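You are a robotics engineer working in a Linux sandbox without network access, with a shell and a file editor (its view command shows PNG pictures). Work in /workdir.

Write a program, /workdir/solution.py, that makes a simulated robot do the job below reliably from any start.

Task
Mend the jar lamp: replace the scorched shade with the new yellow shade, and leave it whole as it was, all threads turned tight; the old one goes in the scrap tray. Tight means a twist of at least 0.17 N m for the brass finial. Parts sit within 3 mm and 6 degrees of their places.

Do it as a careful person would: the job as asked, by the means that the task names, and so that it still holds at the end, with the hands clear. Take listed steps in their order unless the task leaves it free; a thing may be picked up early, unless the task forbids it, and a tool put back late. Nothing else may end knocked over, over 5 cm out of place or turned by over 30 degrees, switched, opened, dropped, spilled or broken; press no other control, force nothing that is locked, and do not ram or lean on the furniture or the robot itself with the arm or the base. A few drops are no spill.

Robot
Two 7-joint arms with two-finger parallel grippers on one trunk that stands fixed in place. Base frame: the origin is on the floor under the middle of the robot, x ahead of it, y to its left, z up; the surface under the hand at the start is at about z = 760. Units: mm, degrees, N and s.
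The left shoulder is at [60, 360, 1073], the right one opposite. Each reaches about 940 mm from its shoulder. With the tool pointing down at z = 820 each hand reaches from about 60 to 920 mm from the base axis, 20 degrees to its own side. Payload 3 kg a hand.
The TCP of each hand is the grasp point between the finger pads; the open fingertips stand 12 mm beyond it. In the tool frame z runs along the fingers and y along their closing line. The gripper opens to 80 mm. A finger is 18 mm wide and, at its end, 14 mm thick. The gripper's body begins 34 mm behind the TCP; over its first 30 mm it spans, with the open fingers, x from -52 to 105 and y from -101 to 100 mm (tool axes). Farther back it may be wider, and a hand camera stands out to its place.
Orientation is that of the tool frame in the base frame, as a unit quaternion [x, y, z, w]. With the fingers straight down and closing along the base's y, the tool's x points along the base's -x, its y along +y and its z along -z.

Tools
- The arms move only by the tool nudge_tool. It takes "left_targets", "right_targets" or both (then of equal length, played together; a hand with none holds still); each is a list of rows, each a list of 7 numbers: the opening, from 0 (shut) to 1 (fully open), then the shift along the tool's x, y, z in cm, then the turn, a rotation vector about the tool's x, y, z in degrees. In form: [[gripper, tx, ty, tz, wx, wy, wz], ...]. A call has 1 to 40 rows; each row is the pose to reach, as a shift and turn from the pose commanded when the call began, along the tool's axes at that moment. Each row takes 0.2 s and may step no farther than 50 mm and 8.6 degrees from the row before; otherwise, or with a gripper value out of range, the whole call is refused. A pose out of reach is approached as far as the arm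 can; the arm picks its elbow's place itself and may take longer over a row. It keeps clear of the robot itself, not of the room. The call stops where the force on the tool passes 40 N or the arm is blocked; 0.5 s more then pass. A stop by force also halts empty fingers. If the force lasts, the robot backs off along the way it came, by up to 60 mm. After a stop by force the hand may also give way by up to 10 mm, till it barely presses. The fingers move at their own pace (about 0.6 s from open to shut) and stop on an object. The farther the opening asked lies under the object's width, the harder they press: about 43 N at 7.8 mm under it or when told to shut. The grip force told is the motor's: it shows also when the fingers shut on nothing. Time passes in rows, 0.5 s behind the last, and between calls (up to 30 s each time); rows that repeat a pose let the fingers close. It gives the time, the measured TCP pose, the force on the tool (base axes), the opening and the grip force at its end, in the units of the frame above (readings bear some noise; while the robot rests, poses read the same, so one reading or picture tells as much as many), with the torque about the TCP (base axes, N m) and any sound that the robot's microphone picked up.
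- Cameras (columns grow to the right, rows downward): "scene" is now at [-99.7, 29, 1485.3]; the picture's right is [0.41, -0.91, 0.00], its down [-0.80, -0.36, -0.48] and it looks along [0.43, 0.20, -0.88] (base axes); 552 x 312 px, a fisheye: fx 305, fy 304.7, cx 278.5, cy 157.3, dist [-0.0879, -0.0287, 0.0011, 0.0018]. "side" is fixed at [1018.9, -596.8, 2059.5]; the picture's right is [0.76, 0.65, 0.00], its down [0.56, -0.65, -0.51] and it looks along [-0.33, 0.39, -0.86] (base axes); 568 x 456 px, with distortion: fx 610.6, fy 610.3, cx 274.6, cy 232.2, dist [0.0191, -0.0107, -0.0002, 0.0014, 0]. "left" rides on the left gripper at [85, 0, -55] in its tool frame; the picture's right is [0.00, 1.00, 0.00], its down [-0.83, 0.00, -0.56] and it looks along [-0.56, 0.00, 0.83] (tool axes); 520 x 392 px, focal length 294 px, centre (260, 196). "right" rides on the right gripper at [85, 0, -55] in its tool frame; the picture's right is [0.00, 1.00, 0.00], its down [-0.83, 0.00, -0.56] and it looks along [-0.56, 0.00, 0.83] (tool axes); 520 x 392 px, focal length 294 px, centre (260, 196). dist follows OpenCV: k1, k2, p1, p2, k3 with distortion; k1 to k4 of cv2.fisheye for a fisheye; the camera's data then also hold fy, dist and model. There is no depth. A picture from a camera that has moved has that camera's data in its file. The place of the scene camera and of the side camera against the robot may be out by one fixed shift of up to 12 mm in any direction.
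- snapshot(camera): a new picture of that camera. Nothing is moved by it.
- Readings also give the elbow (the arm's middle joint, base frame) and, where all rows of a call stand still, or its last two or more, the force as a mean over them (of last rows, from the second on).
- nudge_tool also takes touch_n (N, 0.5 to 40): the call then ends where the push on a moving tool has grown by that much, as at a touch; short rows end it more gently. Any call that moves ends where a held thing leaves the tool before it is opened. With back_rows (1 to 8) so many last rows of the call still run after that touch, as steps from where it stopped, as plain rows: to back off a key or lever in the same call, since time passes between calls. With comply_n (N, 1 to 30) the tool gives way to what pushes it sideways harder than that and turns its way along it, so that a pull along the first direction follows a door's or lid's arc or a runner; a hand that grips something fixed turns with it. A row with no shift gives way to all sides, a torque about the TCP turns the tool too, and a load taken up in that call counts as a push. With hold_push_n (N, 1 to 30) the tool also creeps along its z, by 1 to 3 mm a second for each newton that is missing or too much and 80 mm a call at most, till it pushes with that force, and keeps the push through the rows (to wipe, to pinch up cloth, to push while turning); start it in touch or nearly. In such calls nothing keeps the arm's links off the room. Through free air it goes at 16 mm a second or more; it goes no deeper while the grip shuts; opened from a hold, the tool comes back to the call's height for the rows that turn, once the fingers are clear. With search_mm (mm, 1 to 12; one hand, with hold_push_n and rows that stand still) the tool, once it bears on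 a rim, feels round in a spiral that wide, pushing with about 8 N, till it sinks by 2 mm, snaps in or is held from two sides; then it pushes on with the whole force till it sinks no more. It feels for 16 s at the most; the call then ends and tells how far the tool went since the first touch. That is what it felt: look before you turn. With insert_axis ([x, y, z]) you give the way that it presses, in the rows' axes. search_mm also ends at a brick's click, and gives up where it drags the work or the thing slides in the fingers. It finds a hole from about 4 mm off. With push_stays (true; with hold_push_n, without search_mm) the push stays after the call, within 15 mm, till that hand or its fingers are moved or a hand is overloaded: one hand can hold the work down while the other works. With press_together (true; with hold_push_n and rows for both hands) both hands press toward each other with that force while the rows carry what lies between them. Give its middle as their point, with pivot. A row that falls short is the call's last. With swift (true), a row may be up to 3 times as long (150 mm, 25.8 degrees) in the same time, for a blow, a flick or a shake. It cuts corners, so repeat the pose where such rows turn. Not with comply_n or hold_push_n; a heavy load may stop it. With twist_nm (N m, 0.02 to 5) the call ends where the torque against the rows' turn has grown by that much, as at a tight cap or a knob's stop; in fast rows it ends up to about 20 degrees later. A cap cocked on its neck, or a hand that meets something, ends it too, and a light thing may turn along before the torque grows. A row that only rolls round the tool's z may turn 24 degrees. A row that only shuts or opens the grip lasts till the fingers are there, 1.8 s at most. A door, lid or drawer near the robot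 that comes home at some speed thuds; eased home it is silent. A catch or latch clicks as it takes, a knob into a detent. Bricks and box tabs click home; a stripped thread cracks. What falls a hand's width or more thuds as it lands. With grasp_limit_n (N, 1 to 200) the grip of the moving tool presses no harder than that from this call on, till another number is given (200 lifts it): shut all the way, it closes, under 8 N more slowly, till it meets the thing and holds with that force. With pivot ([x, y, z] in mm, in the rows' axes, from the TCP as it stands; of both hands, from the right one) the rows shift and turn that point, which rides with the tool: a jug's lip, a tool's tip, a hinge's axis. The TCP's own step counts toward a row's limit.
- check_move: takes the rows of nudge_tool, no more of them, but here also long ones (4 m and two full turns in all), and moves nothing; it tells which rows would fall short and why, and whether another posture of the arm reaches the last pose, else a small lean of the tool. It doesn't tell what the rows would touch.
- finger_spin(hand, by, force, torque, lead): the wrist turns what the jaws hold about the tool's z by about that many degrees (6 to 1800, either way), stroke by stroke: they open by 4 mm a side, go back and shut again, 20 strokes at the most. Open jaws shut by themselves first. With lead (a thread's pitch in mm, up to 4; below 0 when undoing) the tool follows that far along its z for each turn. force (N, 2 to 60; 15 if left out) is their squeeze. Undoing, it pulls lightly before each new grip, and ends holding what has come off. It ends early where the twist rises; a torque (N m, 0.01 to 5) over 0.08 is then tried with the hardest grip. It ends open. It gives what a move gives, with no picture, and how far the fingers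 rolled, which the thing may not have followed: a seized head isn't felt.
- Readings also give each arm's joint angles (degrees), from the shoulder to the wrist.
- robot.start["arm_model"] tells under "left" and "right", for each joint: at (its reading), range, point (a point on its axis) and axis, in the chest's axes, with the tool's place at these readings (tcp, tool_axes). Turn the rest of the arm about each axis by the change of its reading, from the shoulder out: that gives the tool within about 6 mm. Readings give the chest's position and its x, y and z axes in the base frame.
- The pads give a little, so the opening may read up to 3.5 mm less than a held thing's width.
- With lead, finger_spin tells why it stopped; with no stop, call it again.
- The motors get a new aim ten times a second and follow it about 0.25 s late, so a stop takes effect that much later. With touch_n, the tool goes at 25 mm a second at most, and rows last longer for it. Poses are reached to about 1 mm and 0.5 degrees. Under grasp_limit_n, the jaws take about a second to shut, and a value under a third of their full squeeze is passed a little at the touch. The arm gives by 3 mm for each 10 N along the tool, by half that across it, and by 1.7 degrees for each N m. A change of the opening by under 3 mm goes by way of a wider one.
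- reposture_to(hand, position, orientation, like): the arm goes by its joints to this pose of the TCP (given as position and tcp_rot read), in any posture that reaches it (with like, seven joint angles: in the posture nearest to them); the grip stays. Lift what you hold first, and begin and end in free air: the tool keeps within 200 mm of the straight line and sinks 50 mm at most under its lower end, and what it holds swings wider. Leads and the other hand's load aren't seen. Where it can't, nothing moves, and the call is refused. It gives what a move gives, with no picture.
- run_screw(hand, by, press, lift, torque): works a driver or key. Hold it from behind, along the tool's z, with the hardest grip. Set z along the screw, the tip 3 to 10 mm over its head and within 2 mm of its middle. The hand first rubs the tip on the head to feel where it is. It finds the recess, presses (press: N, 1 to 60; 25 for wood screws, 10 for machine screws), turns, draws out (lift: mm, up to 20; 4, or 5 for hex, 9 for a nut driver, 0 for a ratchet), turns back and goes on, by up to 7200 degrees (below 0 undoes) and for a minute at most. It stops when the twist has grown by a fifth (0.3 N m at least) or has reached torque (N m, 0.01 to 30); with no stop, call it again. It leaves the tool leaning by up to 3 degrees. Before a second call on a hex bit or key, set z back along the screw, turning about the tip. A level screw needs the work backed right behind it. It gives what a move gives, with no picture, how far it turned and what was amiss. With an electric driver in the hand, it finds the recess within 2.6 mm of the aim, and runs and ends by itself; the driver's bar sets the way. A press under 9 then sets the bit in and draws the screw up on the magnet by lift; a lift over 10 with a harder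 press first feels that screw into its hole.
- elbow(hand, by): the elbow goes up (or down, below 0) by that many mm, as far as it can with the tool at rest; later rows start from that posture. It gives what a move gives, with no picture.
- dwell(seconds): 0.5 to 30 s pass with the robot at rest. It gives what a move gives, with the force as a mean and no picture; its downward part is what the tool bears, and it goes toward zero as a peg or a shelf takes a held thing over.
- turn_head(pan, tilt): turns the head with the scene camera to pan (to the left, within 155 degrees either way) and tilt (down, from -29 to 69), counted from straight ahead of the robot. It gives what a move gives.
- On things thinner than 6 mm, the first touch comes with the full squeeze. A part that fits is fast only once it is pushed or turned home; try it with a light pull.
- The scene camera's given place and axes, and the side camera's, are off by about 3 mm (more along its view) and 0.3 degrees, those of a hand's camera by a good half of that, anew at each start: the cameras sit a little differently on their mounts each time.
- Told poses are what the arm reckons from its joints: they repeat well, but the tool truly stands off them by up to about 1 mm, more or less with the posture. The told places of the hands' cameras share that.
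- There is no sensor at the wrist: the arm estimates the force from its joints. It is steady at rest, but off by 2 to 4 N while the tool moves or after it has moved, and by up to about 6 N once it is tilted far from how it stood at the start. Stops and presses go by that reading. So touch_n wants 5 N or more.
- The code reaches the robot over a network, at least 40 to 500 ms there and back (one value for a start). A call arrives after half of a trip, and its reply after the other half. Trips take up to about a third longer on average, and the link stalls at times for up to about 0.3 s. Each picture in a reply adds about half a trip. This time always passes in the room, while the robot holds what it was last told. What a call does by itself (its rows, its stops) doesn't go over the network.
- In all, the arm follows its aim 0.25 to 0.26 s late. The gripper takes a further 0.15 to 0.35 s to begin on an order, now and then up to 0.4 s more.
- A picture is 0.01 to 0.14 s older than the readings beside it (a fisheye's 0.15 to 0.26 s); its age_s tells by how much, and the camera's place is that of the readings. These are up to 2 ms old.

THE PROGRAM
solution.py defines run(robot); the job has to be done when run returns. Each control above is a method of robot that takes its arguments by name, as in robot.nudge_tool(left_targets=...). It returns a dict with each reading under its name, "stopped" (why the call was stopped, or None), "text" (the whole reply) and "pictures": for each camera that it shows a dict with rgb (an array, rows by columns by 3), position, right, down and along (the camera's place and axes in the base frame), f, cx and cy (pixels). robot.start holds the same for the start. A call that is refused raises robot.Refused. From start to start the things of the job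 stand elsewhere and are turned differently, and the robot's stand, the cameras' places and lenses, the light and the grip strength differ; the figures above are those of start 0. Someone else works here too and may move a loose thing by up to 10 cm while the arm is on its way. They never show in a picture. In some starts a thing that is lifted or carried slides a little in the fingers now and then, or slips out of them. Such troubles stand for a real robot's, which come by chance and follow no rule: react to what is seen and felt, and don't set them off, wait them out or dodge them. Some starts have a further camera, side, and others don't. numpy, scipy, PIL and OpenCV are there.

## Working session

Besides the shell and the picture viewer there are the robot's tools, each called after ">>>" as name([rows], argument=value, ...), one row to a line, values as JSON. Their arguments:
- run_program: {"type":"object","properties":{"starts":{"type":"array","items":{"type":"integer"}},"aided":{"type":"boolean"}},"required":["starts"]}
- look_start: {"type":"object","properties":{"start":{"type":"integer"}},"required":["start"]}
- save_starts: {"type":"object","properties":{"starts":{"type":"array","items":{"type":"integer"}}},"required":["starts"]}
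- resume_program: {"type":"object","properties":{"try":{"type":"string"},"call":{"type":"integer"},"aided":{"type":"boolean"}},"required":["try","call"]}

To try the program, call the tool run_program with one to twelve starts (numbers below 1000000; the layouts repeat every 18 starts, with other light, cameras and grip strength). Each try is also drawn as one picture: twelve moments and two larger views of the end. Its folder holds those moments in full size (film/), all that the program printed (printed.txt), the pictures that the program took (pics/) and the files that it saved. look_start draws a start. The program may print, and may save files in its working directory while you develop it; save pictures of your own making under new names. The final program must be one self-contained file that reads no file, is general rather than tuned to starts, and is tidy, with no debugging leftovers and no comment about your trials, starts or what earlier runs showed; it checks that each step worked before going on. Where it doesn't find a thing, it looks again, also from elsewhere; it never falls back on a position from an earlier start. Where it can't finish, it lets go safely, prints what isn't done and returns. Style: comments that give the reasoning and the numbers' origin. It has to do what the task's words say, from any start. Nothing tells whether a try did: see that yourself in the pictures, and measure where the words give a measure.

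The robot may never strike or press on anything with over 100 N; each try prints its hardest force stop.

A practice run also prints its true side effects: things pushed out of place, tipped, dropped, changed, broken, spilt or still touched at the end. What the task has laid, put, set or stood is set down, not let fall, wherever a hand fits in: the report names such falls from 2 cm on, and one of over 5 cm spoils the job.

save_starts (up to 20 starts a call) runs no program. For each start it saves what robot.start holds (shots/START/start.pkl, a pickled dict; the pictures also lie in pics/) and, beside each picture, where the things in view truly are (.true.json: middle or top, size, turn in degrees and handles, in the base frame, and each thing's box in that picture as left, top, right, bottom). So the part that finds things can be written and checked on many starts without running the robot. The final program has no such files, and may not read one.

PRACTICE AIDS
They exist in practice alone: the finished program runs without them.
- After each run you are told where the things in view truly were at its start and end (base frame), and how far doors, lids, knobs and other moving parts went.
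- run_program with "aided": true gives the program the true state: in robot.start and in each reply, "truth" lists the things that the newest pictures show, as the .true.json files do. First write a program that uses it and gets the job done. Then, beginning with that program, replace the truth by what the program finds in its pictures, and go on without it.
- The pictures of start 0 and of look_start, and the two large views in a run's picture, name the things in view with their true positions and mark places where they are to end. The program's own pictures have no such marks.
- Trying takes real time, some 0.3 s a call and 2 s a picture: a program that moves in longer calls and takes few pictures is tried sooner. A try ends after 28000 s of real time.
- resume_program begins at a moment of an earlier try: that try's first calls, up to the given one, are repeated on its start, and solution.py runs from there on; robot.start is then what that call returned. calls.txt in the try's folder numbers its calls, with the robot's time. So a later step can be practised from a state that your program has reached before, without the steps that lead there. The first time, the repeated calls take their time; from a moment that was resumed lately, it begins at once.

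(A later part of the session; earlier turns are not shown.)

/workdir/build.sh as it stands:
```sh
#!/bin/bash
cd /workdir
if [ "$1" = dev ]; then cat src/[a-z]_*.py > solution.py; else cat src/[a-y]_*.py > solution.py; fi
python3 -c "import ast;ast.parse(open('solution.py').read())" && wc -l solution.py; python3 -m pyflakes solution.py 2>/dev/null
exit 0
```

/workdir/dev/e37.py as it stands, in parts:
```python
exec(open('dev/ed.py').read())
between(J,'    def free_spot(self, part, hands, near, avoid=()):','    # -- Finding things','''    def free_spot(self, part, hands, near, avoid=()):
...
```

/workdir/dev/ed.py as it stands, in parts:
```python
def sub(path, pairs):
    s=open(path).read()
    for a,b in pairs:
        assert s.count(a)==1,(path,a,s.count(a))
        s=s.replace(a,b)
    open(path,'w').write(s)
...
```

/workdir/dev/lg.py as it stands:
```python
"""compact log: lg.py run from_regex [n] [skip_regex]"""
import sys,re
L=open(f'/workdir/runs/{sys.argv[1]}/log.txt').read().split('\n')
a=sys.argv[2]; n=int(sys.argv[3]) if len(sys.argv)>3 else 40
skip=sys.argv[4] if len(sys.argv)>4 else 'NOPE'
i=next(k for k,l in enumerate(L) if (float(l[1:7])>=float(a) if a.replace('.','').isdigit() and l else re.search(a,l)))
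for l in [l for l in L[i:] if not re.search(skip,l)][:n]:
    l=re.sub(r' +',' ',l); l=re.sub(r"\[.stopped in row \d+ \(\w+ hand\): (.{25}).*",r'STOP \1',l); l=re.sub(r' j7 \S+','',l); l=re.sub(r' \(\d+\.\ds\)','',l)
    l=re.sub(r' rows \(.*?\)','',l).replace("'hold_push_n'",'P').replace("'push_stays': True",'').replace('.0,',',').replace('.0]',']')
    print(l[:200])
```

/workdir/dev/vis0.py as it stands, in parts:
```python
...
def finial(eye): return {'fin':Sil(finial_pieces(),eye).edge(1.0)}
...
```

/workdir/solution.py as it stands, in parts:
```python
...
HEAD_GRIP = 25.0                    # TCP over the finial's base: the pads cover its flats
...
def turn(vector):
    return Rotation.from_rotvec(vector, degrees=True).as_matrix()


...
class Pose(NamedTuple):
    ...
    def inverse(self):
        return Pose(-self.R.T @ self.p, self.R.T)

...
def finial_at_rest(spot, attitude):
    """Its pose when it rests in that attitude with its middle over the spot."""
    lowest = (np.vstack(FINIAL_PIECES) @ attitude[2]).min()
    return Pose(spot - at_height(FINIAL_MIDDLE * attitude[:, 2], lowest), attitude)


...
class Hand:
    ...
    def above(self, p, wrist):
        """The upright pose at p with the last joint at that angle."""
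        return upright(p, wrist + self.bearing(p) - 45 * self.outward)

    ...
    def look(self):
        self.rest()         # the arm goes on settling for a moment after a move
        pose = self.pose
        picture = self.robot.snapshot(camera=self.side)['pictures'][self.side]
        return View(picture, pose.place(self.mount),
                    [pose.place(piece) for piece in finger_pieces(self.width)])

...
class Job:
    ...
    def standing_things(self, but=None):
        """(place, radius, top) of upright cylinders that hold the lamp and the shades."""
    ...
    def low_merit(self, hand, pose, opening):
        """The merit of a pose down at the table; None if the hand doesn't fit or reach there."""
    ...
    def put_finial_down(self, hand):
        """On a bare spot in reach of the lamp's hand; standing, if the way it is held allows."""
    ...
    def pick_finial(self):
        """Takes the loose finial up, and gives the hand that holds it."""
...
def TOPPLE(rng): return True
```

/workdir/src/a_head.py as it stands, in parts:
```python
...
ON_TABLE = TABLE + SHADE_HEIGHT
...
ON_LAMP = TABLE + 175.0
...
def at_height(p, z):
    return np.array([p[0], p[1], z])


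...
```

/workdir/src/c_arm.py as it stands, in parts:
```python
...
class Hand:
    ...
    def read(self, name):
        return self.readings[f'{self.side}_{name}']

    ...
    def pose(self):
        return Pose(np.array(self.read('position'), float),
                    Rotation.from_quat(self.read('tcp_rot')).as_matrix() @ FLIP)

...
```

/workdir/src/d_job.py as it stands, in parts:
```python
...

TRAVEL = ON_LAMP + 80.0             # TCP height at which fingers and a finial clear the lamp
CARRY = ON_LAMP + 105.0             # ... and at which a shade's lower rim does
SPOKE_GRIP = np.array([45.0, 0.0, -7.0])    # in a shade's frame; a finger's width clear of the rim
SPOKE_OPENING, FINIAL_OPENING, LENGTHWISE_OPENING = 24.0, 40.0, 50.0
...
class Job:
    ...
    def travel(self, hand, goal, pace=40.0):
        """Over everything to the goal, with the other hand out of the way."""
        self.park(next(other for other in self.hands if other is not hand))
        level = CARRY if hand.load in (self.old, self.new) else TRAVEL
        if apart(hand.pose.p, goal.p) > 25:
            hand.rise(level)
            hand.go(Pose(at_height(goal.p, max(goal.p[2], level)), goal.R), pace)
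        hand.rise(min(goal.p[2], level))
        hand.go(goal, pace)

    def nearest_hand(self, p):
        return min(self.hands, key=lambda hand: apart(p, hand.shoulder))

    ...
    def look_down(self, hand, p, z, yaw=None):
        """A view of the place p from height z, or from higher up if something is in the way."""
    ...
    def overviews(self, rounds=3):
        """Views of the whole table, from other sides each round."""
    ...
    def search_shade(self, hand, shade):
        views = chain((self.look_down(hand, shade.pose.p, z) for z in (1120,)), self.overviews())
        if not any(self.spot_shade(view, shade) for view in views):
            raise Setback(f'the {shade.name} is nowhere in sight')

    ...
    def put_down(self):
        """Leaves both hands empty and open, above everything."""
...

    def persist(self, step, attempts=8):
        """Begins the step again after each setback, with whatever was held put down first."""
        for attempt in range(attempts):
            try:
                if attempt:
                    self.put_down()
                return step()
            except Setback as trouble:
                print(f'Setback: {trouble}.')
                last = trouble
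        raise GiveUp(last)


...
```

```bash
cd /workdir && cat runs/029_start310/printed.txt; grep -n "left the fingers" runs/029_start310/log.txt | cut -c1-150 | head -20; python3 dev/lg.py 029_start310 'set_aside' 120 'snapshot|#'
```

```text
faults {('finial', 4, 2): (0.016934561593952777, 5.510209725821774), ('finial', 6, 2): (0.5415292088951599, 0.2614116390744461), ('finial', 8, 3): (0.2513047926886567, 3)}
Done: find the lamp, the yellow shade and the tray.
Setback: the finial has left the fingers.
Done: take the finial off.
Done: put the scorched shade in the tray.
Setback: the yellow shade has left the fingers.
Setback: the left hand was stopped: stopped in row 5 (left hand): the force on the tool passed its limit at 42 N (the readings are from after the stop); the commanded pose is now the measured one.
Setback: the yellow shade has been moved.
Setback: the yellow shade has left the fingers.
Setback: the yellow shade has left the fingers.
Setback: the yellow shade has left the fingers.
Done: seat the yellow shade on the lamp.
Stopped, as the finial is nowhere in sight. Not done: screw the finial on tight; check the lamp.
calls 504 views 91 t 823.4
212:[ 166.3] !! put_finial_down Setback the finial has left the fingers
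213:[ 166.3] !! take_finial_off Setback the finial has left the fingers
435:[ 359.8] !! stand_shade Setback the yellow shade has left the fingers
436:[ 359.8] !! set_aside Setback the yellow shade has left the fingers
437:[ 359.8] !! rescue_finial Setback the yellow shade has left the fingers
438:[ 359.8] !! fit_new_shade Setback the yellow shade has left the fingers
713:[ 648.3] !! pick_shade Setback the yellow shade has left the fingers
714:[ 648.3] !! fetch_shade Setback the yellow shade has left the fingers
715:[ 648.3] !! fit_new_shade Setback the yellow shade has left the fingers
757:[ 696.2] !! pick_shade Setback the yellow shade has left the fingers
758:[ 696.2] !! fetch_shade Setback the yellow shade has left the fingers
759:[ 696.2] !! fit_new_shade Setback the yellow shade has left the fingers
800:[ 743.4] !! pick_shade Setback the yellow shade has left the fingers
801:[ 743.4] !! fetch_shade Setback the yellow shade has left the fingers
802:[ 743.4] !! fit_new_shade Setback the yellow shade has left the fingers
[ 331.7] >> set_aside yellow shade
[ 331.7] >> free_spot yellow shade 
[ 331.7] spot (715,530,760.0)
[ 331.7] >> fetch_shade yellow shade 
[ 331.7] >> inspect left yellow shade
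[ 338.4] TRUTH lining panel ([885, 700, 760], -86, 0)
[ 340.7] >> spot_shade yellow shade
[ 340.7] settle_shade 0.89 (672.8,424,850.1) yaw -5.8 tilt 0.3
[ 340.7] >> pick_shade left yellow shade 
[ 348.3] >> spot_shade yellow shade
[ 348.3] settle_shade 0.92 (672.9,424.3,850.1) yaw -6.0 tilt 0.1
[ 353.7] TRUTH yellow shade ([673, 425, 825], -96, 0)
[ 356.6] TRUTH yellow shade ([673, 424, 1002], -96, 1)
[ 356.6] >> see_held_shade left
[ 357.7] TRUTH yellow shade ([674, 424, 1002], -96, 0)
[ 357.7] TRUTH yellow shade ([673, 424, 1002], -96, 0)
[ 357.7] TRUTH glue nozzle ([1072, 343, 919], -63, 0)
[ 357.7] settle_shade 0.25 (677,423.9,1036.6) yaw -6.7 tilt 23.4
[ 357.7] settle_shade 0.30 (676.6,422.9,1041.9) yaw -6.0 tilt 14.3
[ 357.7] settle_shade 0.42 (676.3,423.1,1044.1) yaw -6.3 tilt 5.6
[ 357.7] settle_shade 0.68 (674.1,423.2,1047.4) yaw -5.9 tilt 0.4
[ 357.7] settle_shade 0.41 (674,423.5,1049.6) yaw -6.4 tilt 6.9
[ 357.7] settle_shade 0.28 (673.7,423.1,1050.8) yaw -5.8 tilt 15.1
[ 357.7] settle_shade 0.17 (677.8,423.1,1057.5) yaw -6.2 tilt 24.0
[ 357.7] held (-44.6,-0.2,7.3) yaw 0.1 tilt 0.2
[ 357.7] >> stand_shade left 
[ 359.8] TRUTH yellow shade ([797, 439, 805], -107, 0)
[ 359.8] TRUTH double-sided tape roll ([901, 520, 766], -90, 0)
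[ 359.8] !! stand_shade Setback the yellow shade has left the fingers
[ 359.8] !! set_aside Setback the yellow shade has left the fingers
[ 359.8] !! rescue_finial Setback the yellow shade has left the fingers
[ 359.8] !! fit_new_shade Setback the yellow shade has left the fingers
[ 359.8] >> put_down
[ 360.9] >> fit_new_shade
[ 360.9] >> rescue_finial
[ 360.9] >> pick_finial
[ 360.9] >> inspect_finial
[ 360.9] >> look_for_finial 
[ 365.2] find_finial 0.13 (747.8,36.5,772.3) yaw -63.4 tilt 90.0 | 0.10 (727.1,63.3,772.3) yaw 11.2 tilt 90.0 | 0.08 (745.3,37.6,793.8) yaw 23.9 tilt 161.0
[ 373.9] find_finial 0.65 (840.3,464.4,760.0) yaw 0.6 tilt 0.0 | 0.50 (840.4,461.9,790.8) yaw -145.8 tilt 143.0 | 0.44 (839.9,469.2,790.8) yaw -175.2 tilt 143.0
[ 373.9] >> look_for_finial 
[ 380.9] TRUTH kit box lid ([1172, 310, 914], None, None)
[ 380.9] TRUTH lampshade kit box ([1188, 329, 914], -52, 0)
[ 382.9] TRUTH nozzle cap ([1072, 343, 934], -63, 0)
[ 382.9] find_finial 0.60 (814.4,446.1,760.0) yaw -0.7 tilt 0.0 | 0.60 (808.6,449.8,790.8) yaw 166.1 tilt 143.0 | 0.58 (817.9,453.3,793.8) yaw 103.3 tilt 161.0
[ 393.7] TRUTH yellow shade ([797, 439, 805], -108, 0)
[ 393.7] !! pick_finial Setback the left hand was stopped: stopped in row 5 (left hand): the force on the tool passed its limit at 42 N (the readings are from after the stop); the commanded pose is no
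[ 393.7] !! rescue_finial Setback the left hand was stopped: stopped in row 5 (left hand): the force on the tool passed its limit at 42 N (the readings are from after the stop); the commanded pose is 
[ 393.7] !! fit_new_shade Setback the left hand was stopped: stopped in row 5 (left hand): the force on the tool passed its limit at 42 N (the readings are from after the stop); the commanded pose is 
[ 393.7] >> put_down
[ 396.5] TRUTH yellow shade ([796, 439, 805], -108, 0)
[ 396.5] >> fit_new_shade
[ 396.5] >> rescue_finial
[ 396.5] >> pick_finial
[ 396.5] >> inspect_finial
[ 396.5] >> look_for_finial 
[ 399.5] find_finial 0.62 (795.6,474.5,790.8) yaw -13.7 tilt 143.0 | 0.51 (795.1,479.9,790.8) yaw 9.1 tilt 143.0 | 0.50 (778,471.2,790.8) yaw -137.4 tilt 143.0
[ 399.5] !! pick_finial Hidden the finial lies where the fingers cannot get at it
[ 399.5] >> set_aside yellow shade
[ 399.5] >> free_spot yellow shade 
[ 399.5] spot (650,635,760.0)
[ 399.5] >> fetch_shade yellow shade 
[ 399.5] >> inspect left yellow shade
[ 408.2] >> spot_shade yellow shade
[ 408.2] settle_shade -0.09 (719.6,527,1046.9) yaw -29.9 tilt 0.5
[ 408.2] find_fallen_shades 0.18 (541.5,609.4,960.6) yaw -44.0 tilt 42.0 | 0.18 (537.1,612.4,950.7) yaw -35.8 tilt 29.7 | 0.16 (828.6,537.2,950.9) yaw -40.1 tilt 33.8
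[ 408.2] find_shades -0.03 (839.6,467.6,929.7) yaw 33.0 tilt 0.0 | -0.05 (944.8,760.3,928.5) yaw -55.6 tilt 0.0 | -0.07 (842.9,472.6,924.7) yaw 39.0 tilt 0.0
[ 408.2] find_shades 0.05 (857.7,465.6,842.9) yaw 28.4 tilt 0.0 | -0.01 (859.8,469.3,844.2) yaw -4.9 tilt 0.0 | -0.06 (904,495.3,853.6) yaw -28.5 tilt 0.0
[ 408.2] >> search_shade left yellow shade
[ 415.6] >> spot_shade yellow shade
[ 415.6] settle_shade -0.08 (719.3,528.4,1054.7) yaw -30.3 tilt 0.7
[ 415.6] find_fallen_shades 0.27 (515.1,694,912.9) yaw 52.6 tilt 37.2 | 0.20 (538.9,613.2,960.3) yaw -37.3 tilt 42.8 | 0.19 (537.2,604.9,964.7) yaw -28.9 tilt 37.4
[ 415.6] find_shades -0.05 (938.5,745.8,941.8) yaw -52.0 tilt 0.0 | -0.06 (837.1,467.9,939.6) yaw 34.0 tilt 0.0 | -0.11 (808,467,930.6) yaw -0.1 tilt 0.0
[ 415.6] find_shades -0.05 (903.9,494.6,856.6) yaw -28.3 tilt 0.0 | -0.06 (857.4,487,843.2) yaw 25.1 tilt 0.0 | -0.09 (1047.8,725.9,854.0) yaw 35.8 tilt 0.0
[ 426.2] >> spot_shade yellow shade
[ 426.2] settle_shade -0.12 (729.8,540.1,1049.4) yaw -29.4 tilt 0.8
[ 426.2] find_fallen_shades 0.69 (792.2,438.6,852.6) yaw -18.9 tilt 0.5 | 0.69 (792.2,438.6,852.6) yaw -18.9 tilt 0.5 | 0.69 (792.2,438.6,852.6) yaw -18.9 tilt 0.5
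[ 437.6] >> spot_shade yellow shade
[ 437.6] settle_shade 0.90 (795.8,439,850.1) yaw -17.9 tilt 0.5
[ 437.6] find_fallen_shades 0.90 (795.7,439,850.1) yaw -17.9 tilt 0.5 | 0.90 (795.8,439,850.1) yaw -17.9 tilt 0.5 | 0.90 (795.8,439,850.1) yaw -17.9 tilt 0.5
[ 437.6] >> pick_shade left yellow shade 
[ 453.7] >> spot_shade yellow shade
[ 453.7] settle_shade 0.89 (796.2,439.1,850.1) yaw -17.7 tilt 0.2
[ 453.7] find_fallen_shades 0.89 (796.1,439.2,850.0) yaw -17.7 tilt 0.0 | 0.89 (796.2,439.2,850.1) yaw -17.7 tilt 0.3 | 0.89 (796.2,439.2,850.1) yaw -17.7 tilt 0.3
[ 464.2] TRUTH yellow shade ([796, 439, 825], -108, 0)
[ 467.2] TRUTH yellow shade ([795, 439, 1003], -108, 0)
[ 467.2] >> see_held_shade left
[ 468.3] settle_shade 0.22 (793.6,436.1,1037.0) yaw -20.8 tilt 23.6
[ 468.3] settle_shade 0.28 (792.3,435.2,1037.8) yaw -19.6 tilt 15.5
[ 468.3] settle_shade 0.43 (791.9,436.5,1043.0) yaw -17.4 tilt 5.0
[ 468.3] settle_shade 0.67 (794.8,438.7,1048.3) yaw -17.7 tilt 0.3
[ 468.3] settle_shade 0.37 (795.8,438.5,1051.5) yaw -18.0 tilt 8.0
[ 468.3] settle_shade 0.26 (795.7,439.2,1053.1) yaw -19.3 tilt 14.9
[ 468.3] settle_shade 0.18 (786.8,430.5,1073.6) yaw -18.8 tilt 24.1
[ 468.3] held (-45.1,-0.1,8.4) yaw 120.2 tilt 0.4
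[ 468.3] >> stand_shade left 
[ 472.4] TRUTH yellow shade ([650, 635, 1003], -1, 0)
[ 472.4] TRUTH swing tag ([860, 890, 760], -10, 0)
[ 474.2] TRUTH yellow shade ([649, 635, 859], 0, 0)
[ 474.2] >> see_held_shade left
[ 475.3] TRUTH yellow shade ([649, 634, 859], 0, 0)
[ 475.3] settle_shade 0.26 (650.5,633.1,894.2) yaw 87.9 tilt 24.4
[ 475.3] settle_shade 0.30 (649.4,634.4,900.8) yaw 89.2 tilt 15.1
[ 475.3] settle_shade 0.42 (650,633.6,901.1) yaw 91.0 tilt 7.1
[ 475.3] settle_shade 0.71 (649.2,634.3,904.6) yaw 90.5 tilt 0.2
[ 475.3] settle_shade 0.39 (647.7,634.1,908.3) yaw 91.2 tilt 7.4
[ 475.3] settle_shade 0.25 (649.2,634.7,907.9) yaw 89.0 tilt 14.9
[ 475.3] settle_shade 0.19 (658.3,627.5,930.5) yaw 87.8 tilt 24.4
[ 475.3] held (-45.1,-0,8.2) yaw 120.2 tilt 0.4
[ 475.3] >> lower_shade left 
[ 480.3] TRUTH yellow shade ([651, 635, 805], 0, 0)
[ 480.3] >> see_held_shade left
[ 481.4] settle_shade 0.28 (652.6,633.5,839.7) yaw 87.7 tilt 24.1
[ 481.4] settle_shade 0.34 (652,633.6,844.1) yaw 89.3 tilt 15.6
[ 481.4] settle_shade 0.39 (651.7,634.4,846.5) yaw 90.1 tilt 7.6
[ 481.4] settle_shade 0.66 (650.8,635,850.2) yaw 89.9 tilt 0.3
[ 481.4] settle_shade 0.45 (649.9,635.2,853.3) yaw 90.9 tilt 6.6
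[ 481.4] settle_shade 0.27 (649.6,636,856.5) yaw 88.3 tilt 15.5
[ 481.4] settle_shade 0.17 (659.9,628.6,876.6) yaw 88.6 tilt 24.6
[ 481.4] held (-45,0,8.2) yaw 120.1 tilt 0.6
```

```bash
cd /workdir && cat dev/tt.py; for s in 306 307 308 309 311 312 313 314 316; do echo == $s; grep -v '^Done\|^faults' runs/029_start$s/printed.txt; done; grep -c watch_lamp runs/029_start309/log.txt; python3 dev/tt.py 029 2>&1 | head -60
```

```text
"""tightening summary"""
import sys,re
for run in sys.argv[1:]:
    print('==',run); lamp=fin=None; last=None; on=False; out=[]; eng=None; y0=None
    for l in open(f'/workdir/runs/{run}/log.txt'):
        m=re.search(r'TRUTH (blue jar lamp|brass finial) \(\[(.*?)\], (\S+),',l)
        if m:
            if m[1][1]=='l': lamp=(eval(m[2]),float(m[3])); y0=y0 or lamp
            else: fin=(eval(m[2]),float(m[3]))
            continue
        if '>> set_finial_on_stud' in l: on=True; eng=None
        if on and eng is None and '>> grip_head' in l: eng=fin[1]-lamp[1]; out.append(f'engaged: lamp {lamp[1]-y0[1]:.0f}')
        if on and '>> tighten' in l: out.append('\n T:'); n=0
        if on and '#' in l:
            if last and eng is not None and 'push_stays' in last:
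                mm=re.search(r'-> \((.*?)\) yaw (\S+).*F (\S+) Tz (\S+) w \S+ (\S+)',last)
                past=-((fin[1]-lamp[1]-eng+180)%360-180)
                if -15<past<60 and fin[0][2]<944.6: out.append(f'{past:.0f}/{lamp[1]-y0[1]:.0f}/{float(mm[1].split(",")[2])%10:.1f}/{mm[4]}')
                g=mm[5]
            last=l
    print(' '.join(out),'grip',g if on and eng is not None else '', 'drift',lamp[0][0]-y0[0][0],lamp[0][1]-y0[0][1])
== 306
Setback: no spot was found for the finial.
The finial stood a twist of 0.25 N m.
calls 527 views 80 t 798.4
== 307
Setback: no spot was found for the finial.
The finial stood a twist of 0.26 N m.
calls 483 views 74 t 652.5
== 308
Setback: the finial has been moved.
The finial stood a twist of 0.26 N m.
calls 460 views 65 t 607.0
== 309
Setback: no spot was found for the finial.
The finial stood a twist of 0.39 N m.
calls 646 views 124 t 758.8
== 311
Setback: the finial has been moved.
The finial stood a twist of 0.32 N m.
calls 490 views 72 t 712.7
== 312
Setback: the finial has been moved.
The finial stood a twist of 0.34 N m.
calls 537 views 76 t 824.7
== 313
Setback: no spot was found for the finial.
The finial stood a twist of 0.38 N m.
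calls 490 views 72 t 698.1
== 314
Setback: no spot was found for the finial.
Setback: the finial has left the fingers.
The finial stood a twist of 0.30 N m.
calls 490 views 67 t 787.9
== 316
Setback: the finial has left the fingers.
Setback: the finial has left the fingers.
The finial stood a twist of 0.34 N m.
calls 619 views 85 t 871.2
82
== 029
Traceback (most recent call last):
  File "/workdir/dev/tt.py", line 5, in <module>
    for l in open(f'/workdir/runs/{run}/log.txt'):
             ~~~~^^^^^^^^^^^^^^^^^^^^^^^^^^^^^^^^
FileNotFoundError: [Errno 2] No such file or directory: '/workdir/runs/029/log.txt'
```

```bash
cd /workdir && python3 dev/tt.py 029_start306 029_start307 029_start308 029_start309 | cut -c1-1500; python3 dev/lg.py 029_start309 '>> tighten' 60 'snapshot|TRUTH|>>|settle|find_'
```

```text
== 029_start306
engaged: lamp 4 
 T: 
 T: -8/4/1.6/0.07 -3/4/1.6/-0.1 6/4/1.5/-0.01 
 T: 6/4/2.5/0.06 6/4/2.5/0.1 15/4/2.5/0.11 17/4/1.9/0.04 22/4/1.4/0.22 22/4/0.9/0.04 24/4/9.9/0.24 24/3/9.6/0.25 grip 41.3 drift -1.0 -1.0
== 029_start307
engaged: lamp 2 
 T: -10/-1/1.8/0.13 -2/-1/1.7/-0.01 
 T: -2/-1/2.4/0.15 -2/-1/2.3/0.16 -2/-1/2.3/0.09 7/-1/2.3/0.12 14/-1/2.0/0.34 16/-1/1.7/0.17 21/-1/1.6/0.35 22/-2/1.4/0.49 23/-2/0.9/0.13 23/-2/9.9/0.39 24/-2/9.4/0.35 grip 42.0 drift 2.0 1.0
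== 029_start308
engaged: lamp 1 
 T: 
 T: -11/0/1.1/0.14 -2/0/1.0/0.12 
 T: -2/0/2.0/0.05 -2/0/2.0/0.04 -2/0/1.9/0.03 6/0/1.9/0.18 15/0/1.8/0.23 20/0/1.8/0.21 20/0/1.3/0.27 21/0/0.8/0.39 23/0/0.4/0.41 23/0/9.9/0.28 24/0/9.3/0.22 grip 38.3 drift -1.0 1.0
== 029_start309
engaged: lamp 2 
 T: 
 T: 
 T: -13/2/9.6/0.23 -8/2/9.5/0.36 -3/2/9.5/0.33 2/2/9.4/0.36 6/2/9.4/0.19 15/2/9.4/0.31 20/2/9.3/0.53 21/2/8.8/0.45 23/2/8.5/0.35 24/2/8.3/0.62 grip 42.2 drift -1.0 -1.0
[ 495.8] #375 l 3 {, P: 18.0} -> (504.8,129.2,953.4) yaw 62.7 tilt 0.1 F (-5,3.4,18.6) Tz 0.19 w 23.9 41.9 
[ 497] #376 l 3 {, P: 18.0} -> (504.7,129.2,953.4) yaw 62.6 tilt 0.3 F (-2.2,3.2,17.8) Tz 0.21 w 23.9 41.9 
[ 498.2] #377 l 3 {, P: 18.0} -> (504.7,129.2,953.4) yaw 62.6 tilt 0.3 F (-2.1,3.2,18.0) Tz 0.19 w 23.9 42.4 
[ 499.4] #378 l 3 {, P: 18.0} -> (504.8,129.2,953.4) yaw 53.4 tilt 0.3 F (-1.6,1.3,19.1) Tz 0.21 w 23.9 42.2 
[ 500.6] #379 l 3 {, P: 18.0} -> (504.8,129.3,953.3) yaw 44.5 tilt 0.3 F (-1.7,-2.2,18.2) Tz 0.21 w 23.9 42.1 
[ 501.7] #380 l 3 {, P: 18.0} -> (504.7,129.2,953.3) yaw 35.5 tilt 0.3 F (0,1.9,18.4) Tz 0.26 w 23.9 42.3 
[ 504.2] #383 l 3 {, P: 18.0} -> (504.7,129.2,953.2) yaw 30.7 tilt 0.3 F (0,1.4,18.9) Tz 0.14 w 23.9 41.8 
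[ 505.5] #384 l 3 {, P: 18.0} -> (504.8,129.2,953.1) yaw 21.5 tilt 0.3 F (-0.2,-0.8,17.4) Tz 0.27 w 23.9 42.0 
[ 508] #387 l 3 {, P: 18.0} -> (504.7,129.2,953.1) yaw 16.7 tilt 0.3 F (1.6,-0.4,17.8) Tz 0.19 w 23.9 41.8 
[ 509.2] #388 l 3 {, P: 18.0} -> (504.7,129.2,953.0) yaw 7.5 tilt 0.4 F (2.2,1.5,18.9) Tz 0.2 w 23.9 41.7 
[ 510.3] #389 l 3 {, P: 18.0} -> (504.7,129.2,953.0) yaw -1.4 tilt 0.3 F (1.3,0.9,18.0) Tz 0.2 w 23.9 41.7 
[ 511.5] #390 l 3 {, P: 18.0} -> (504.8,129.2,953.0) yaw -10.7 tilt 0.4 F (-3.7,1.6,19.1) Tz 0.2 w 23.9 42.2 
[ 512.7] #391 l 3 {, P: 18.0} -> (504.7,129.2,952.9) yaw -19.5 tilt 0.3 F (1.1,1.2,18.2) Tz 0.25 w 23.9 42.3 
[ 515.2] #394 l 3 {, P: 18.0} -> (504.7,129.2,952.9) yaw -24.5 tilt 0.4 F (1.1,1.6,16.2) Tz 0.17 w 23.9 42.6 
[ 516.4] #395 l 3 {, P: 18.0} -> (504.5,129.3,952.9) yaw -33.5 tilt 0.3 F (1.9,2.8,18.5) Tz 0.25 w 23.9 41.6 
[ 518.9] #398 l 3 {, P: 18.0} -> (504.5,129.3,952.9) yaw -38.5 tilt 0.4 F (1.2,-1.6,16.2) Tz 0.34 w 23.9 42.0 
[ 521.4] #401 l 3 {, P: 18.0} -> (504.5,129.3,952.8) yaw -43.2 tilt 0.3 F (1.5,-0.3,15.9) Tz 0.29 w 23.9 42.2 
[ 523.9] #404 l 3 {, P: 18.0} -> (504.5,129.3,952.8) yaw -48.3 tilt 0.4 F (1.2,1.1,16.9) Tz 0.28 w 23.9 41.8 
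[ 526.5] #407 l 3 {, P: 18.0} -> (504.5,129.3,952.7) yaw -53.3 tilt 0.3 F (3.6,0,16.5) Tz 0.29 w 23.9 42.3 
[ 529] #410 l 3 {, P: 18.0} -> (504.5,129.3,952.7) yaw -58.6 tilt 0.3 F (1.1,0.9,17.4) Tz 0.27 w 23.9 42.4 
[ 531.5] #413 l 3 {, P: 18.0} -> (504.5,129.3,952.6) yaw -63.4 tilt 0.3 F (0.8,1.4,17.5) Tz 0.24 w 23.9 41.7 
[ 534] #416 l 3 {, P: 18.0} -> (504.5,129.3,952.6) yaw -68.7 tilt 0.2 F (0.6,0.6,19.3) Tz 0.21 w 23.9 41.8 
[ 535.2] #417 l 3 {, P: 18.0} -> (504.5,129.3,952.5) yaw -77.7 tilt 0.4 F (0.7,0,19.2) Tz 0.19 w 23.9 42.5 
[ 536.4] #418 l 3 {, P: 18.0} -> (504.5,129.3,952.5) yaw -86.4 tilt 0.4 F (0.1,1.4,19.2) Tz 0.07 w 23.9 42.3 
[ 537.6] #419 l 3 {, P: 18.0} -> (504.5,129.3,952.4) yaw -95.5 tilt 0.2 F (1.3,1.7,18.8) Tz 0.16 w 23.9 41.6 
[ 538.8] #420 l 3 {, P: 18.0} -> (504.5,129.3,952.4) yaw -104.5 tilt 0.3 F (-1.4,1.3,17.5) Tz 0.44 w 23.9 42.2 
[ 541.2] #423 l 3 {, P: 18.0} -> (504.5,129.3,952.1) yaw -109.3 tilt 0.4 F (1.6,0.3,15.9) Tz 0.27 w 23.9 41.8 
[ 543.7] #426 l 3 {, P: 18.0} -> (504.5,129.3,952.0) yaw -114.5 tilt 0.5 F (0.5,2.3,19.8) Tz 0.28 w 23.9 42.5 
[ 546.2] #429 l 3 {, P: 18.0} -> (504.5,129.3,952.0) yaw -119.3 tilt 0.3 F (-0.8,1.8,18.1) Tz 0.34 w 23.9 41.7 
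[ 548.7] #432 l 3 {, P: 18.0} -> (504.5,129.3,951.9) yaw -124.5 tilt 0.2 F (1.6,0.8,17.2) Tz 0.28 w 23.9 42.8 
[ 551.2] #435 l 3 {, P: 18.0} -> (504.5,129.3,951.9) yaw -129.6 tilt 0.3 F (-0.1,2.1,19.5) Tz 0.13 w 23.9 42.4 
[ 552.4] #436 l 3 {, P: 18.0} -> (504.5,129.3,951.8) yaw -138.7 tilt 0.3 F (0.8,0.5,18.0) Tz 0.2 w 23.9 41.8 
[ 553.6] #437 l 3 {, P: 18.0} -> (504.5,129.3,951.7) yaw -147.4 tilt 0.2 F (-1.7,1.6,17.0) Tz 0.4 w 23.9 42.3 
[ 556.1] #440 l 3 {, P: 18.0} -> (504.5,129.3,951.7) yaw -152.5 tilt 0.3 F (1.8,1,19.4) Tz 0.23 w 23.9 41.9 
[ 558.6] #443 l 3 {, P: 18.0} -> (504.5,129.3,951.7) yaw -157.5 tilt 0.3 F (0.6,1.1,16.5) Tz 0.27 w 23.9 42.0 
[ 561] #446 l 3 {, P: 18.0} -> (504.5,129.4,951.6) yaw -162.2 tilt 0.3 F (0.3,1.8,17.5) Tz 0.25 w 23.9 42.2 
[ 563.5] #449 l 3 {, P: 18.0} -> (504.5,129.4,951.6) yaw -167.5 tilt 0.4 F (0.3,0.3,14.9) Tz 0.02 w 23.9 42.2 
[ 564.7] #450 l 3 {, P: 18.0} -> (504.5,129.4,951.6) yaw -176.6 tilt 0.3 F (0.5,2.5,19.1) Tz 0.17 w 23.9 42.0 
[ 565.9] #451 l 3 {, P: 18.0} -> (504.5,129.4,951.6) yaw 174.6 tilt 0.4 F (0.7,1.9,18.7) Tz 0.34 w 23.9 42.3 
[ 568.4] #454 l 3 {, P: 18.0} -> (504.5,129.4,951.5) yaw 169.4 tilt 0.3 F (0.2,2.1,19.2) Tz 0.3 w 23.9 41.9 
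[ 570.9] #457 l 3 {, P: 18.0} -> (504.4,129.5,951.5) yaw 164.4 tilt 0.4 F (2.3,-1.7,16.1) Tz 0.18 w 23.9 42.1 
[ 572] #458 l 3 {, P: 18.0} -> (504.5,129.4,951.4) yaw 155.5 tilt 0.2 F (-1.8,0.5,16.4) Tz 0.18 w 23.9 41.7 
[ 573.2] #459 l 3 {, P: 18.0} -> (504.5,129.4,951.4) yaw 146.6 tilt 0.3 F (1.8,0.6,17.9) Tz 0.39 w 23.9 42.2 
[ 575.7] #462 l 3 {P: 2} -> (504.1,129.9,951.5) yaw 146.8 tilt 0.1 F (3.9,-1,0.3) Tz 0.35 w 23.9 42.2 
[ 575.7] reached None
[ 577.7] #463 l 1 -> (504.3,129.8,951.4) yaw 146.8 tilt 0.1 F (0.8,1.9,1.0) Tz 0.3 w 40.0 0.1 
[ 580.9] #464 l 13 -> (502.8,130.6,961.1) yaw 62.7 tilt 0.1 F (0.8,1.9,-0.4) Tz 0.35 w 40.0 0.1 
[ 583.1] #467 l 1 -> (504.5,129.2,952.8) yaw 62.5 tilt 0.1 F (0.3,2.6,1.2) Tz 0.18 w 40.0 0.0 
[ 584.3] #468 l 1 -> (504.6,129.2,952.6) yaw 62.5 tilt 0.1 F (0.9,1.7,0.2) Tz 0.21 w 23.9 41.7 
[ 585.5] #469 l 3 {, P: 18.0} -> (504.7,129.2,952.6) yaw 62.5 tilt 0.2 F (-5.2,5.7,19.0) Tz 0.21 w 23.9 41.8 
[ 586.6] #470 l 3 {, P: 18.0} -> (504.7,129.2,952.6) yaw 62.5 tilt 0.0 F (-4.5,3.1,17.1) Tz 0.18 w 23.9 42.4 
[ 587.8] #471 l 3 {, P: 18.0} -> (504.7,129.2,952.6) yaw 62.7 tilt 0.1 F (-0.9,2.3,19.2) Tz 0.16 w 23.9 41.9 
[ 589] #472 l 3 {, P: 18.0} -> (504.7,129.2,952.5) yaw 54.0 tilt 0.3 F (-0.3,2.3,20.5) Tz 0.16 w 23.9 42.2 
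[ 590.2] #473 l 3 {, P: 18.0} -> (504.6,129.3,952.4) yaw 44.7 tilt 0.4 F (-0.7,0.1,19.6) Tz 0.31 w 23.9 42.1 
[ 592.7] #476 l 3 {, P: 18.0} -> (504.7,129.3,952.3) yaw 40.0 tilt 0.3 F (-1.5,1.1,15.6) Tz 0.23 w 23.9 41.8 
[ 595.2] #479 l 3 {, P: 18.0} -> (504.7,129.3,952.3) yaw 34.9 tilt 0.4 F (-2.7,1.6,19.4) Tz 0.35 w 23.9 41.7 
[ 597.7] #482 l 3 {, P: 18.0} -> (504.7,129.3,952.3) yaw 29.8 tilt 0.4 F (1.8,-0.2,18.9) Tz 0.05 w 23.9 42.5 
[ 598.9] #483 l 3 {, P: 18.0} -> (504.4,129.3,952.3) yaw 20.7 tilt 0.4 F (-3.9,1.6,19.1) Tz 0.19 w 23.9 42.0 
[ 600] #484 l 3 {, P: 18.0} -> (504.3,129.3,952.3) yaw 11.6 tilt 0.4 F (1.2,-0.5,16.7) Tz 0.31 w 23.9 41.9 
[ 602.5] #487 l 3 {, P: 18.0} -> (504.4,129.3,952.2) yaw 7.0 tilt 0.4 F (1.4,1.8,17.9) Tz 0.34 w 23.9 42.0 
```

```bash
cd /workdir && cat dev/ed.py && cp -r src dev/src_029 && python3 - <<'E'
exec(open('dev/ed.py').read())
sub(J,[("""TRAVEL = ON_LAMP + 80.0             # TCP height at which fingers and a finial clear the lamp
CARRY = ON_LAMP + 105.0             # ... and at which a shade's lower rim does
""","""TRAVEL = ON_LAMP + 80.0             # TCP height at which the hand clears the lamp and its finial
CARRY = ON_LAMP + 105.0             # ... at which a shade's lower rim clears the stud
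CARRY_FINIAL = ON_LAMP + 45.0       # ... and the finial does; it is carried no higher than need be
"""),
("""        level = CARRY if hand.load in (self.old, self.new) else TRAVEL
""","""        level = {None: TRAVEL, self.finial: CARRY_FINIAL}.get(hand.load, CARRY)
"""),
("""        views = chain((self.look_down(hand, shade.pose.p, z) for z in (1120,)), self.overviews())
        if not any""","""        place = at_height(shade.pose.p, ON_TABLE)
        views = chain((self.look_down(hand, place, z) for z in (1120,)), self.overviews())
        if not any"""),
("""    def persist(self, step, attempts=8):
        \"\"\"Begins the step again after each setback, with whatever was held put down first.\"\"\"
        for attempt in range(attempts):
            try:
                if attempt:
                    self.put_down()
""","""    def recover(self):
        \"\"\"Empties the hands, and finds a fallen shade again before they go low anywhere.\"\"\"
        self.put_down()
        for shade in (self.old, self.new):
            if shade.dropped:
                self.search_shade(self.nearest_hand(shade.pose.p), shade)

    def persist(self, step, attempts=8):
        \"\"\"Begins the step again after each setback.\"\"\"
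        for attempt in range(attempts):
            try:
                if attempt:
                    self.recover()
"""),
])
E
awk 'length>100' src/[a-y]_*.py
```

```text
def sub(path, pairs):
    s=open(path).read()
    for a,b in pairs:
        assert s.count(a)==1,(path,a,s.count(a))
        s=s.replace(a,b)
    open(path,'w').write(s)
def between(path,a,b,new):
    s=open(path).read(); i=s.index(a); j=s.index(b,i) if b else len(s); open(path,'w').write(s[:i]+new+s[j:])
A,V,H,J=('/workdir/src/'+n for n in ('a_head.py','b_vision.py','c_arm.py','d_job.py'))
        mirror the table, so less evidence will do in plain sight where the table used to be bare."""
```

```bash
cd /workdir && python3 - <<'E'
exec(open('dev/ed.py').read())
sub(J,[("""CARRY_FINIAL = ON_LAMP + 45.0       # ... and the finial does; it is carried no higher than need be
""",""),
("""CARRY = ON_LAMP + 105.0             # ... at which a shade's lower rim clears the stud
""","""CARRY = ON_LAMP + 105.0             # ... and at which a shade's lower rim clears the stud
"""),
("""        level = {None: TRAVEL, self.finial: CARRY_FINIAL}.get(hand.load, CARRY)
""","""        level = CARRY if hand.load else TRAVEL
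        if hand.load is self.finial:        # no higher than need be: 15 mm over the tallest thing
            level = max(top for _, _, top in self.standing_things()) + 15 + HEAD_GRIP
"""),
("""        mirror the table, so less evidence will do in plain sight where the table used to be bare.\"\"\"""",
 """        mirror the table, so less evidence will do in plain sight on table that used to be bare.\"\"\""""),
])
E
awk 'length>100' src/[a-y]_*.py
cat > dev/fault3.py <<'E'

# practice only: after it is first parked, the finial is turned onto its dome (TOPPLE(rng) -> bool)
_off = Job.take_finial_off
_grips, _rests = Job.finial_grips, Job.finial_rests
def _rests_at(lo, hi):
    def r(self, hand, spot):
        for wrist, pitch in product(range(-135, 136, 15), range(0, 61, 2)):
            rest = finial_at_rest(spot, hand.above(spot, wrist).R @ turn([0, pitch, 0]) @ hand.held.R)
            if lo < rest.tilt < hi:
                pose = rest @ hand.held.inverse(); m = self.low_merit(hand, pose, hand.width + 16)
                if m is not None: yield m + rest.tilt, hand, pose
    return r
def _g(self, hand):
    for way in _grips(self, hand):
        h = way[2].inverse() @ self.finial.pose
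        if abs(h.tilt - 124) < 3 and abs(h.R[1, 2]) < 0.05 and hand is self.nearest_hand(self.lamp.p): yield way
def _foff(self):
    if _F.get('toppled'): return _off(self)
    _F['toppled'] = True
    Job.finial_rests = _rests_at(40, 52)
    try: _off(self)
    finally: Job.finial_rests = _rests
    print('LAID', _T.get('brass finial', {}).get('tilt'))
    for _ in range(4):
        Job.finial_grips, Job.finial_rests = _g, _rests_at(135, _F['rng'].uniform(150, 178))
        try:
            self.put_finial_down(self.pick_finial()); break
        except Setback as e:
            print('harness', e)
            Job.finial_grips, Job.finial_rests = _grips, _rests_at(40, 95)
            self.put_down()
        finally: Job.finial_grips, Job.finial_rests = _grips, _rests
    self.nearest_hand(self.lamp.p).look()
    print('TOPPLED', _T.get('brass finial', {}).get('tilt'))
Job.take_finial_off = _foff
def FAULTS(rng): return {}
E
./build.sh dev && cat dev/fault.py dev/fault3.py >> solution.py && python3 -c "import ast;ast.parse(open('solution.py').read())"
```

```text
1849 solution.py
```

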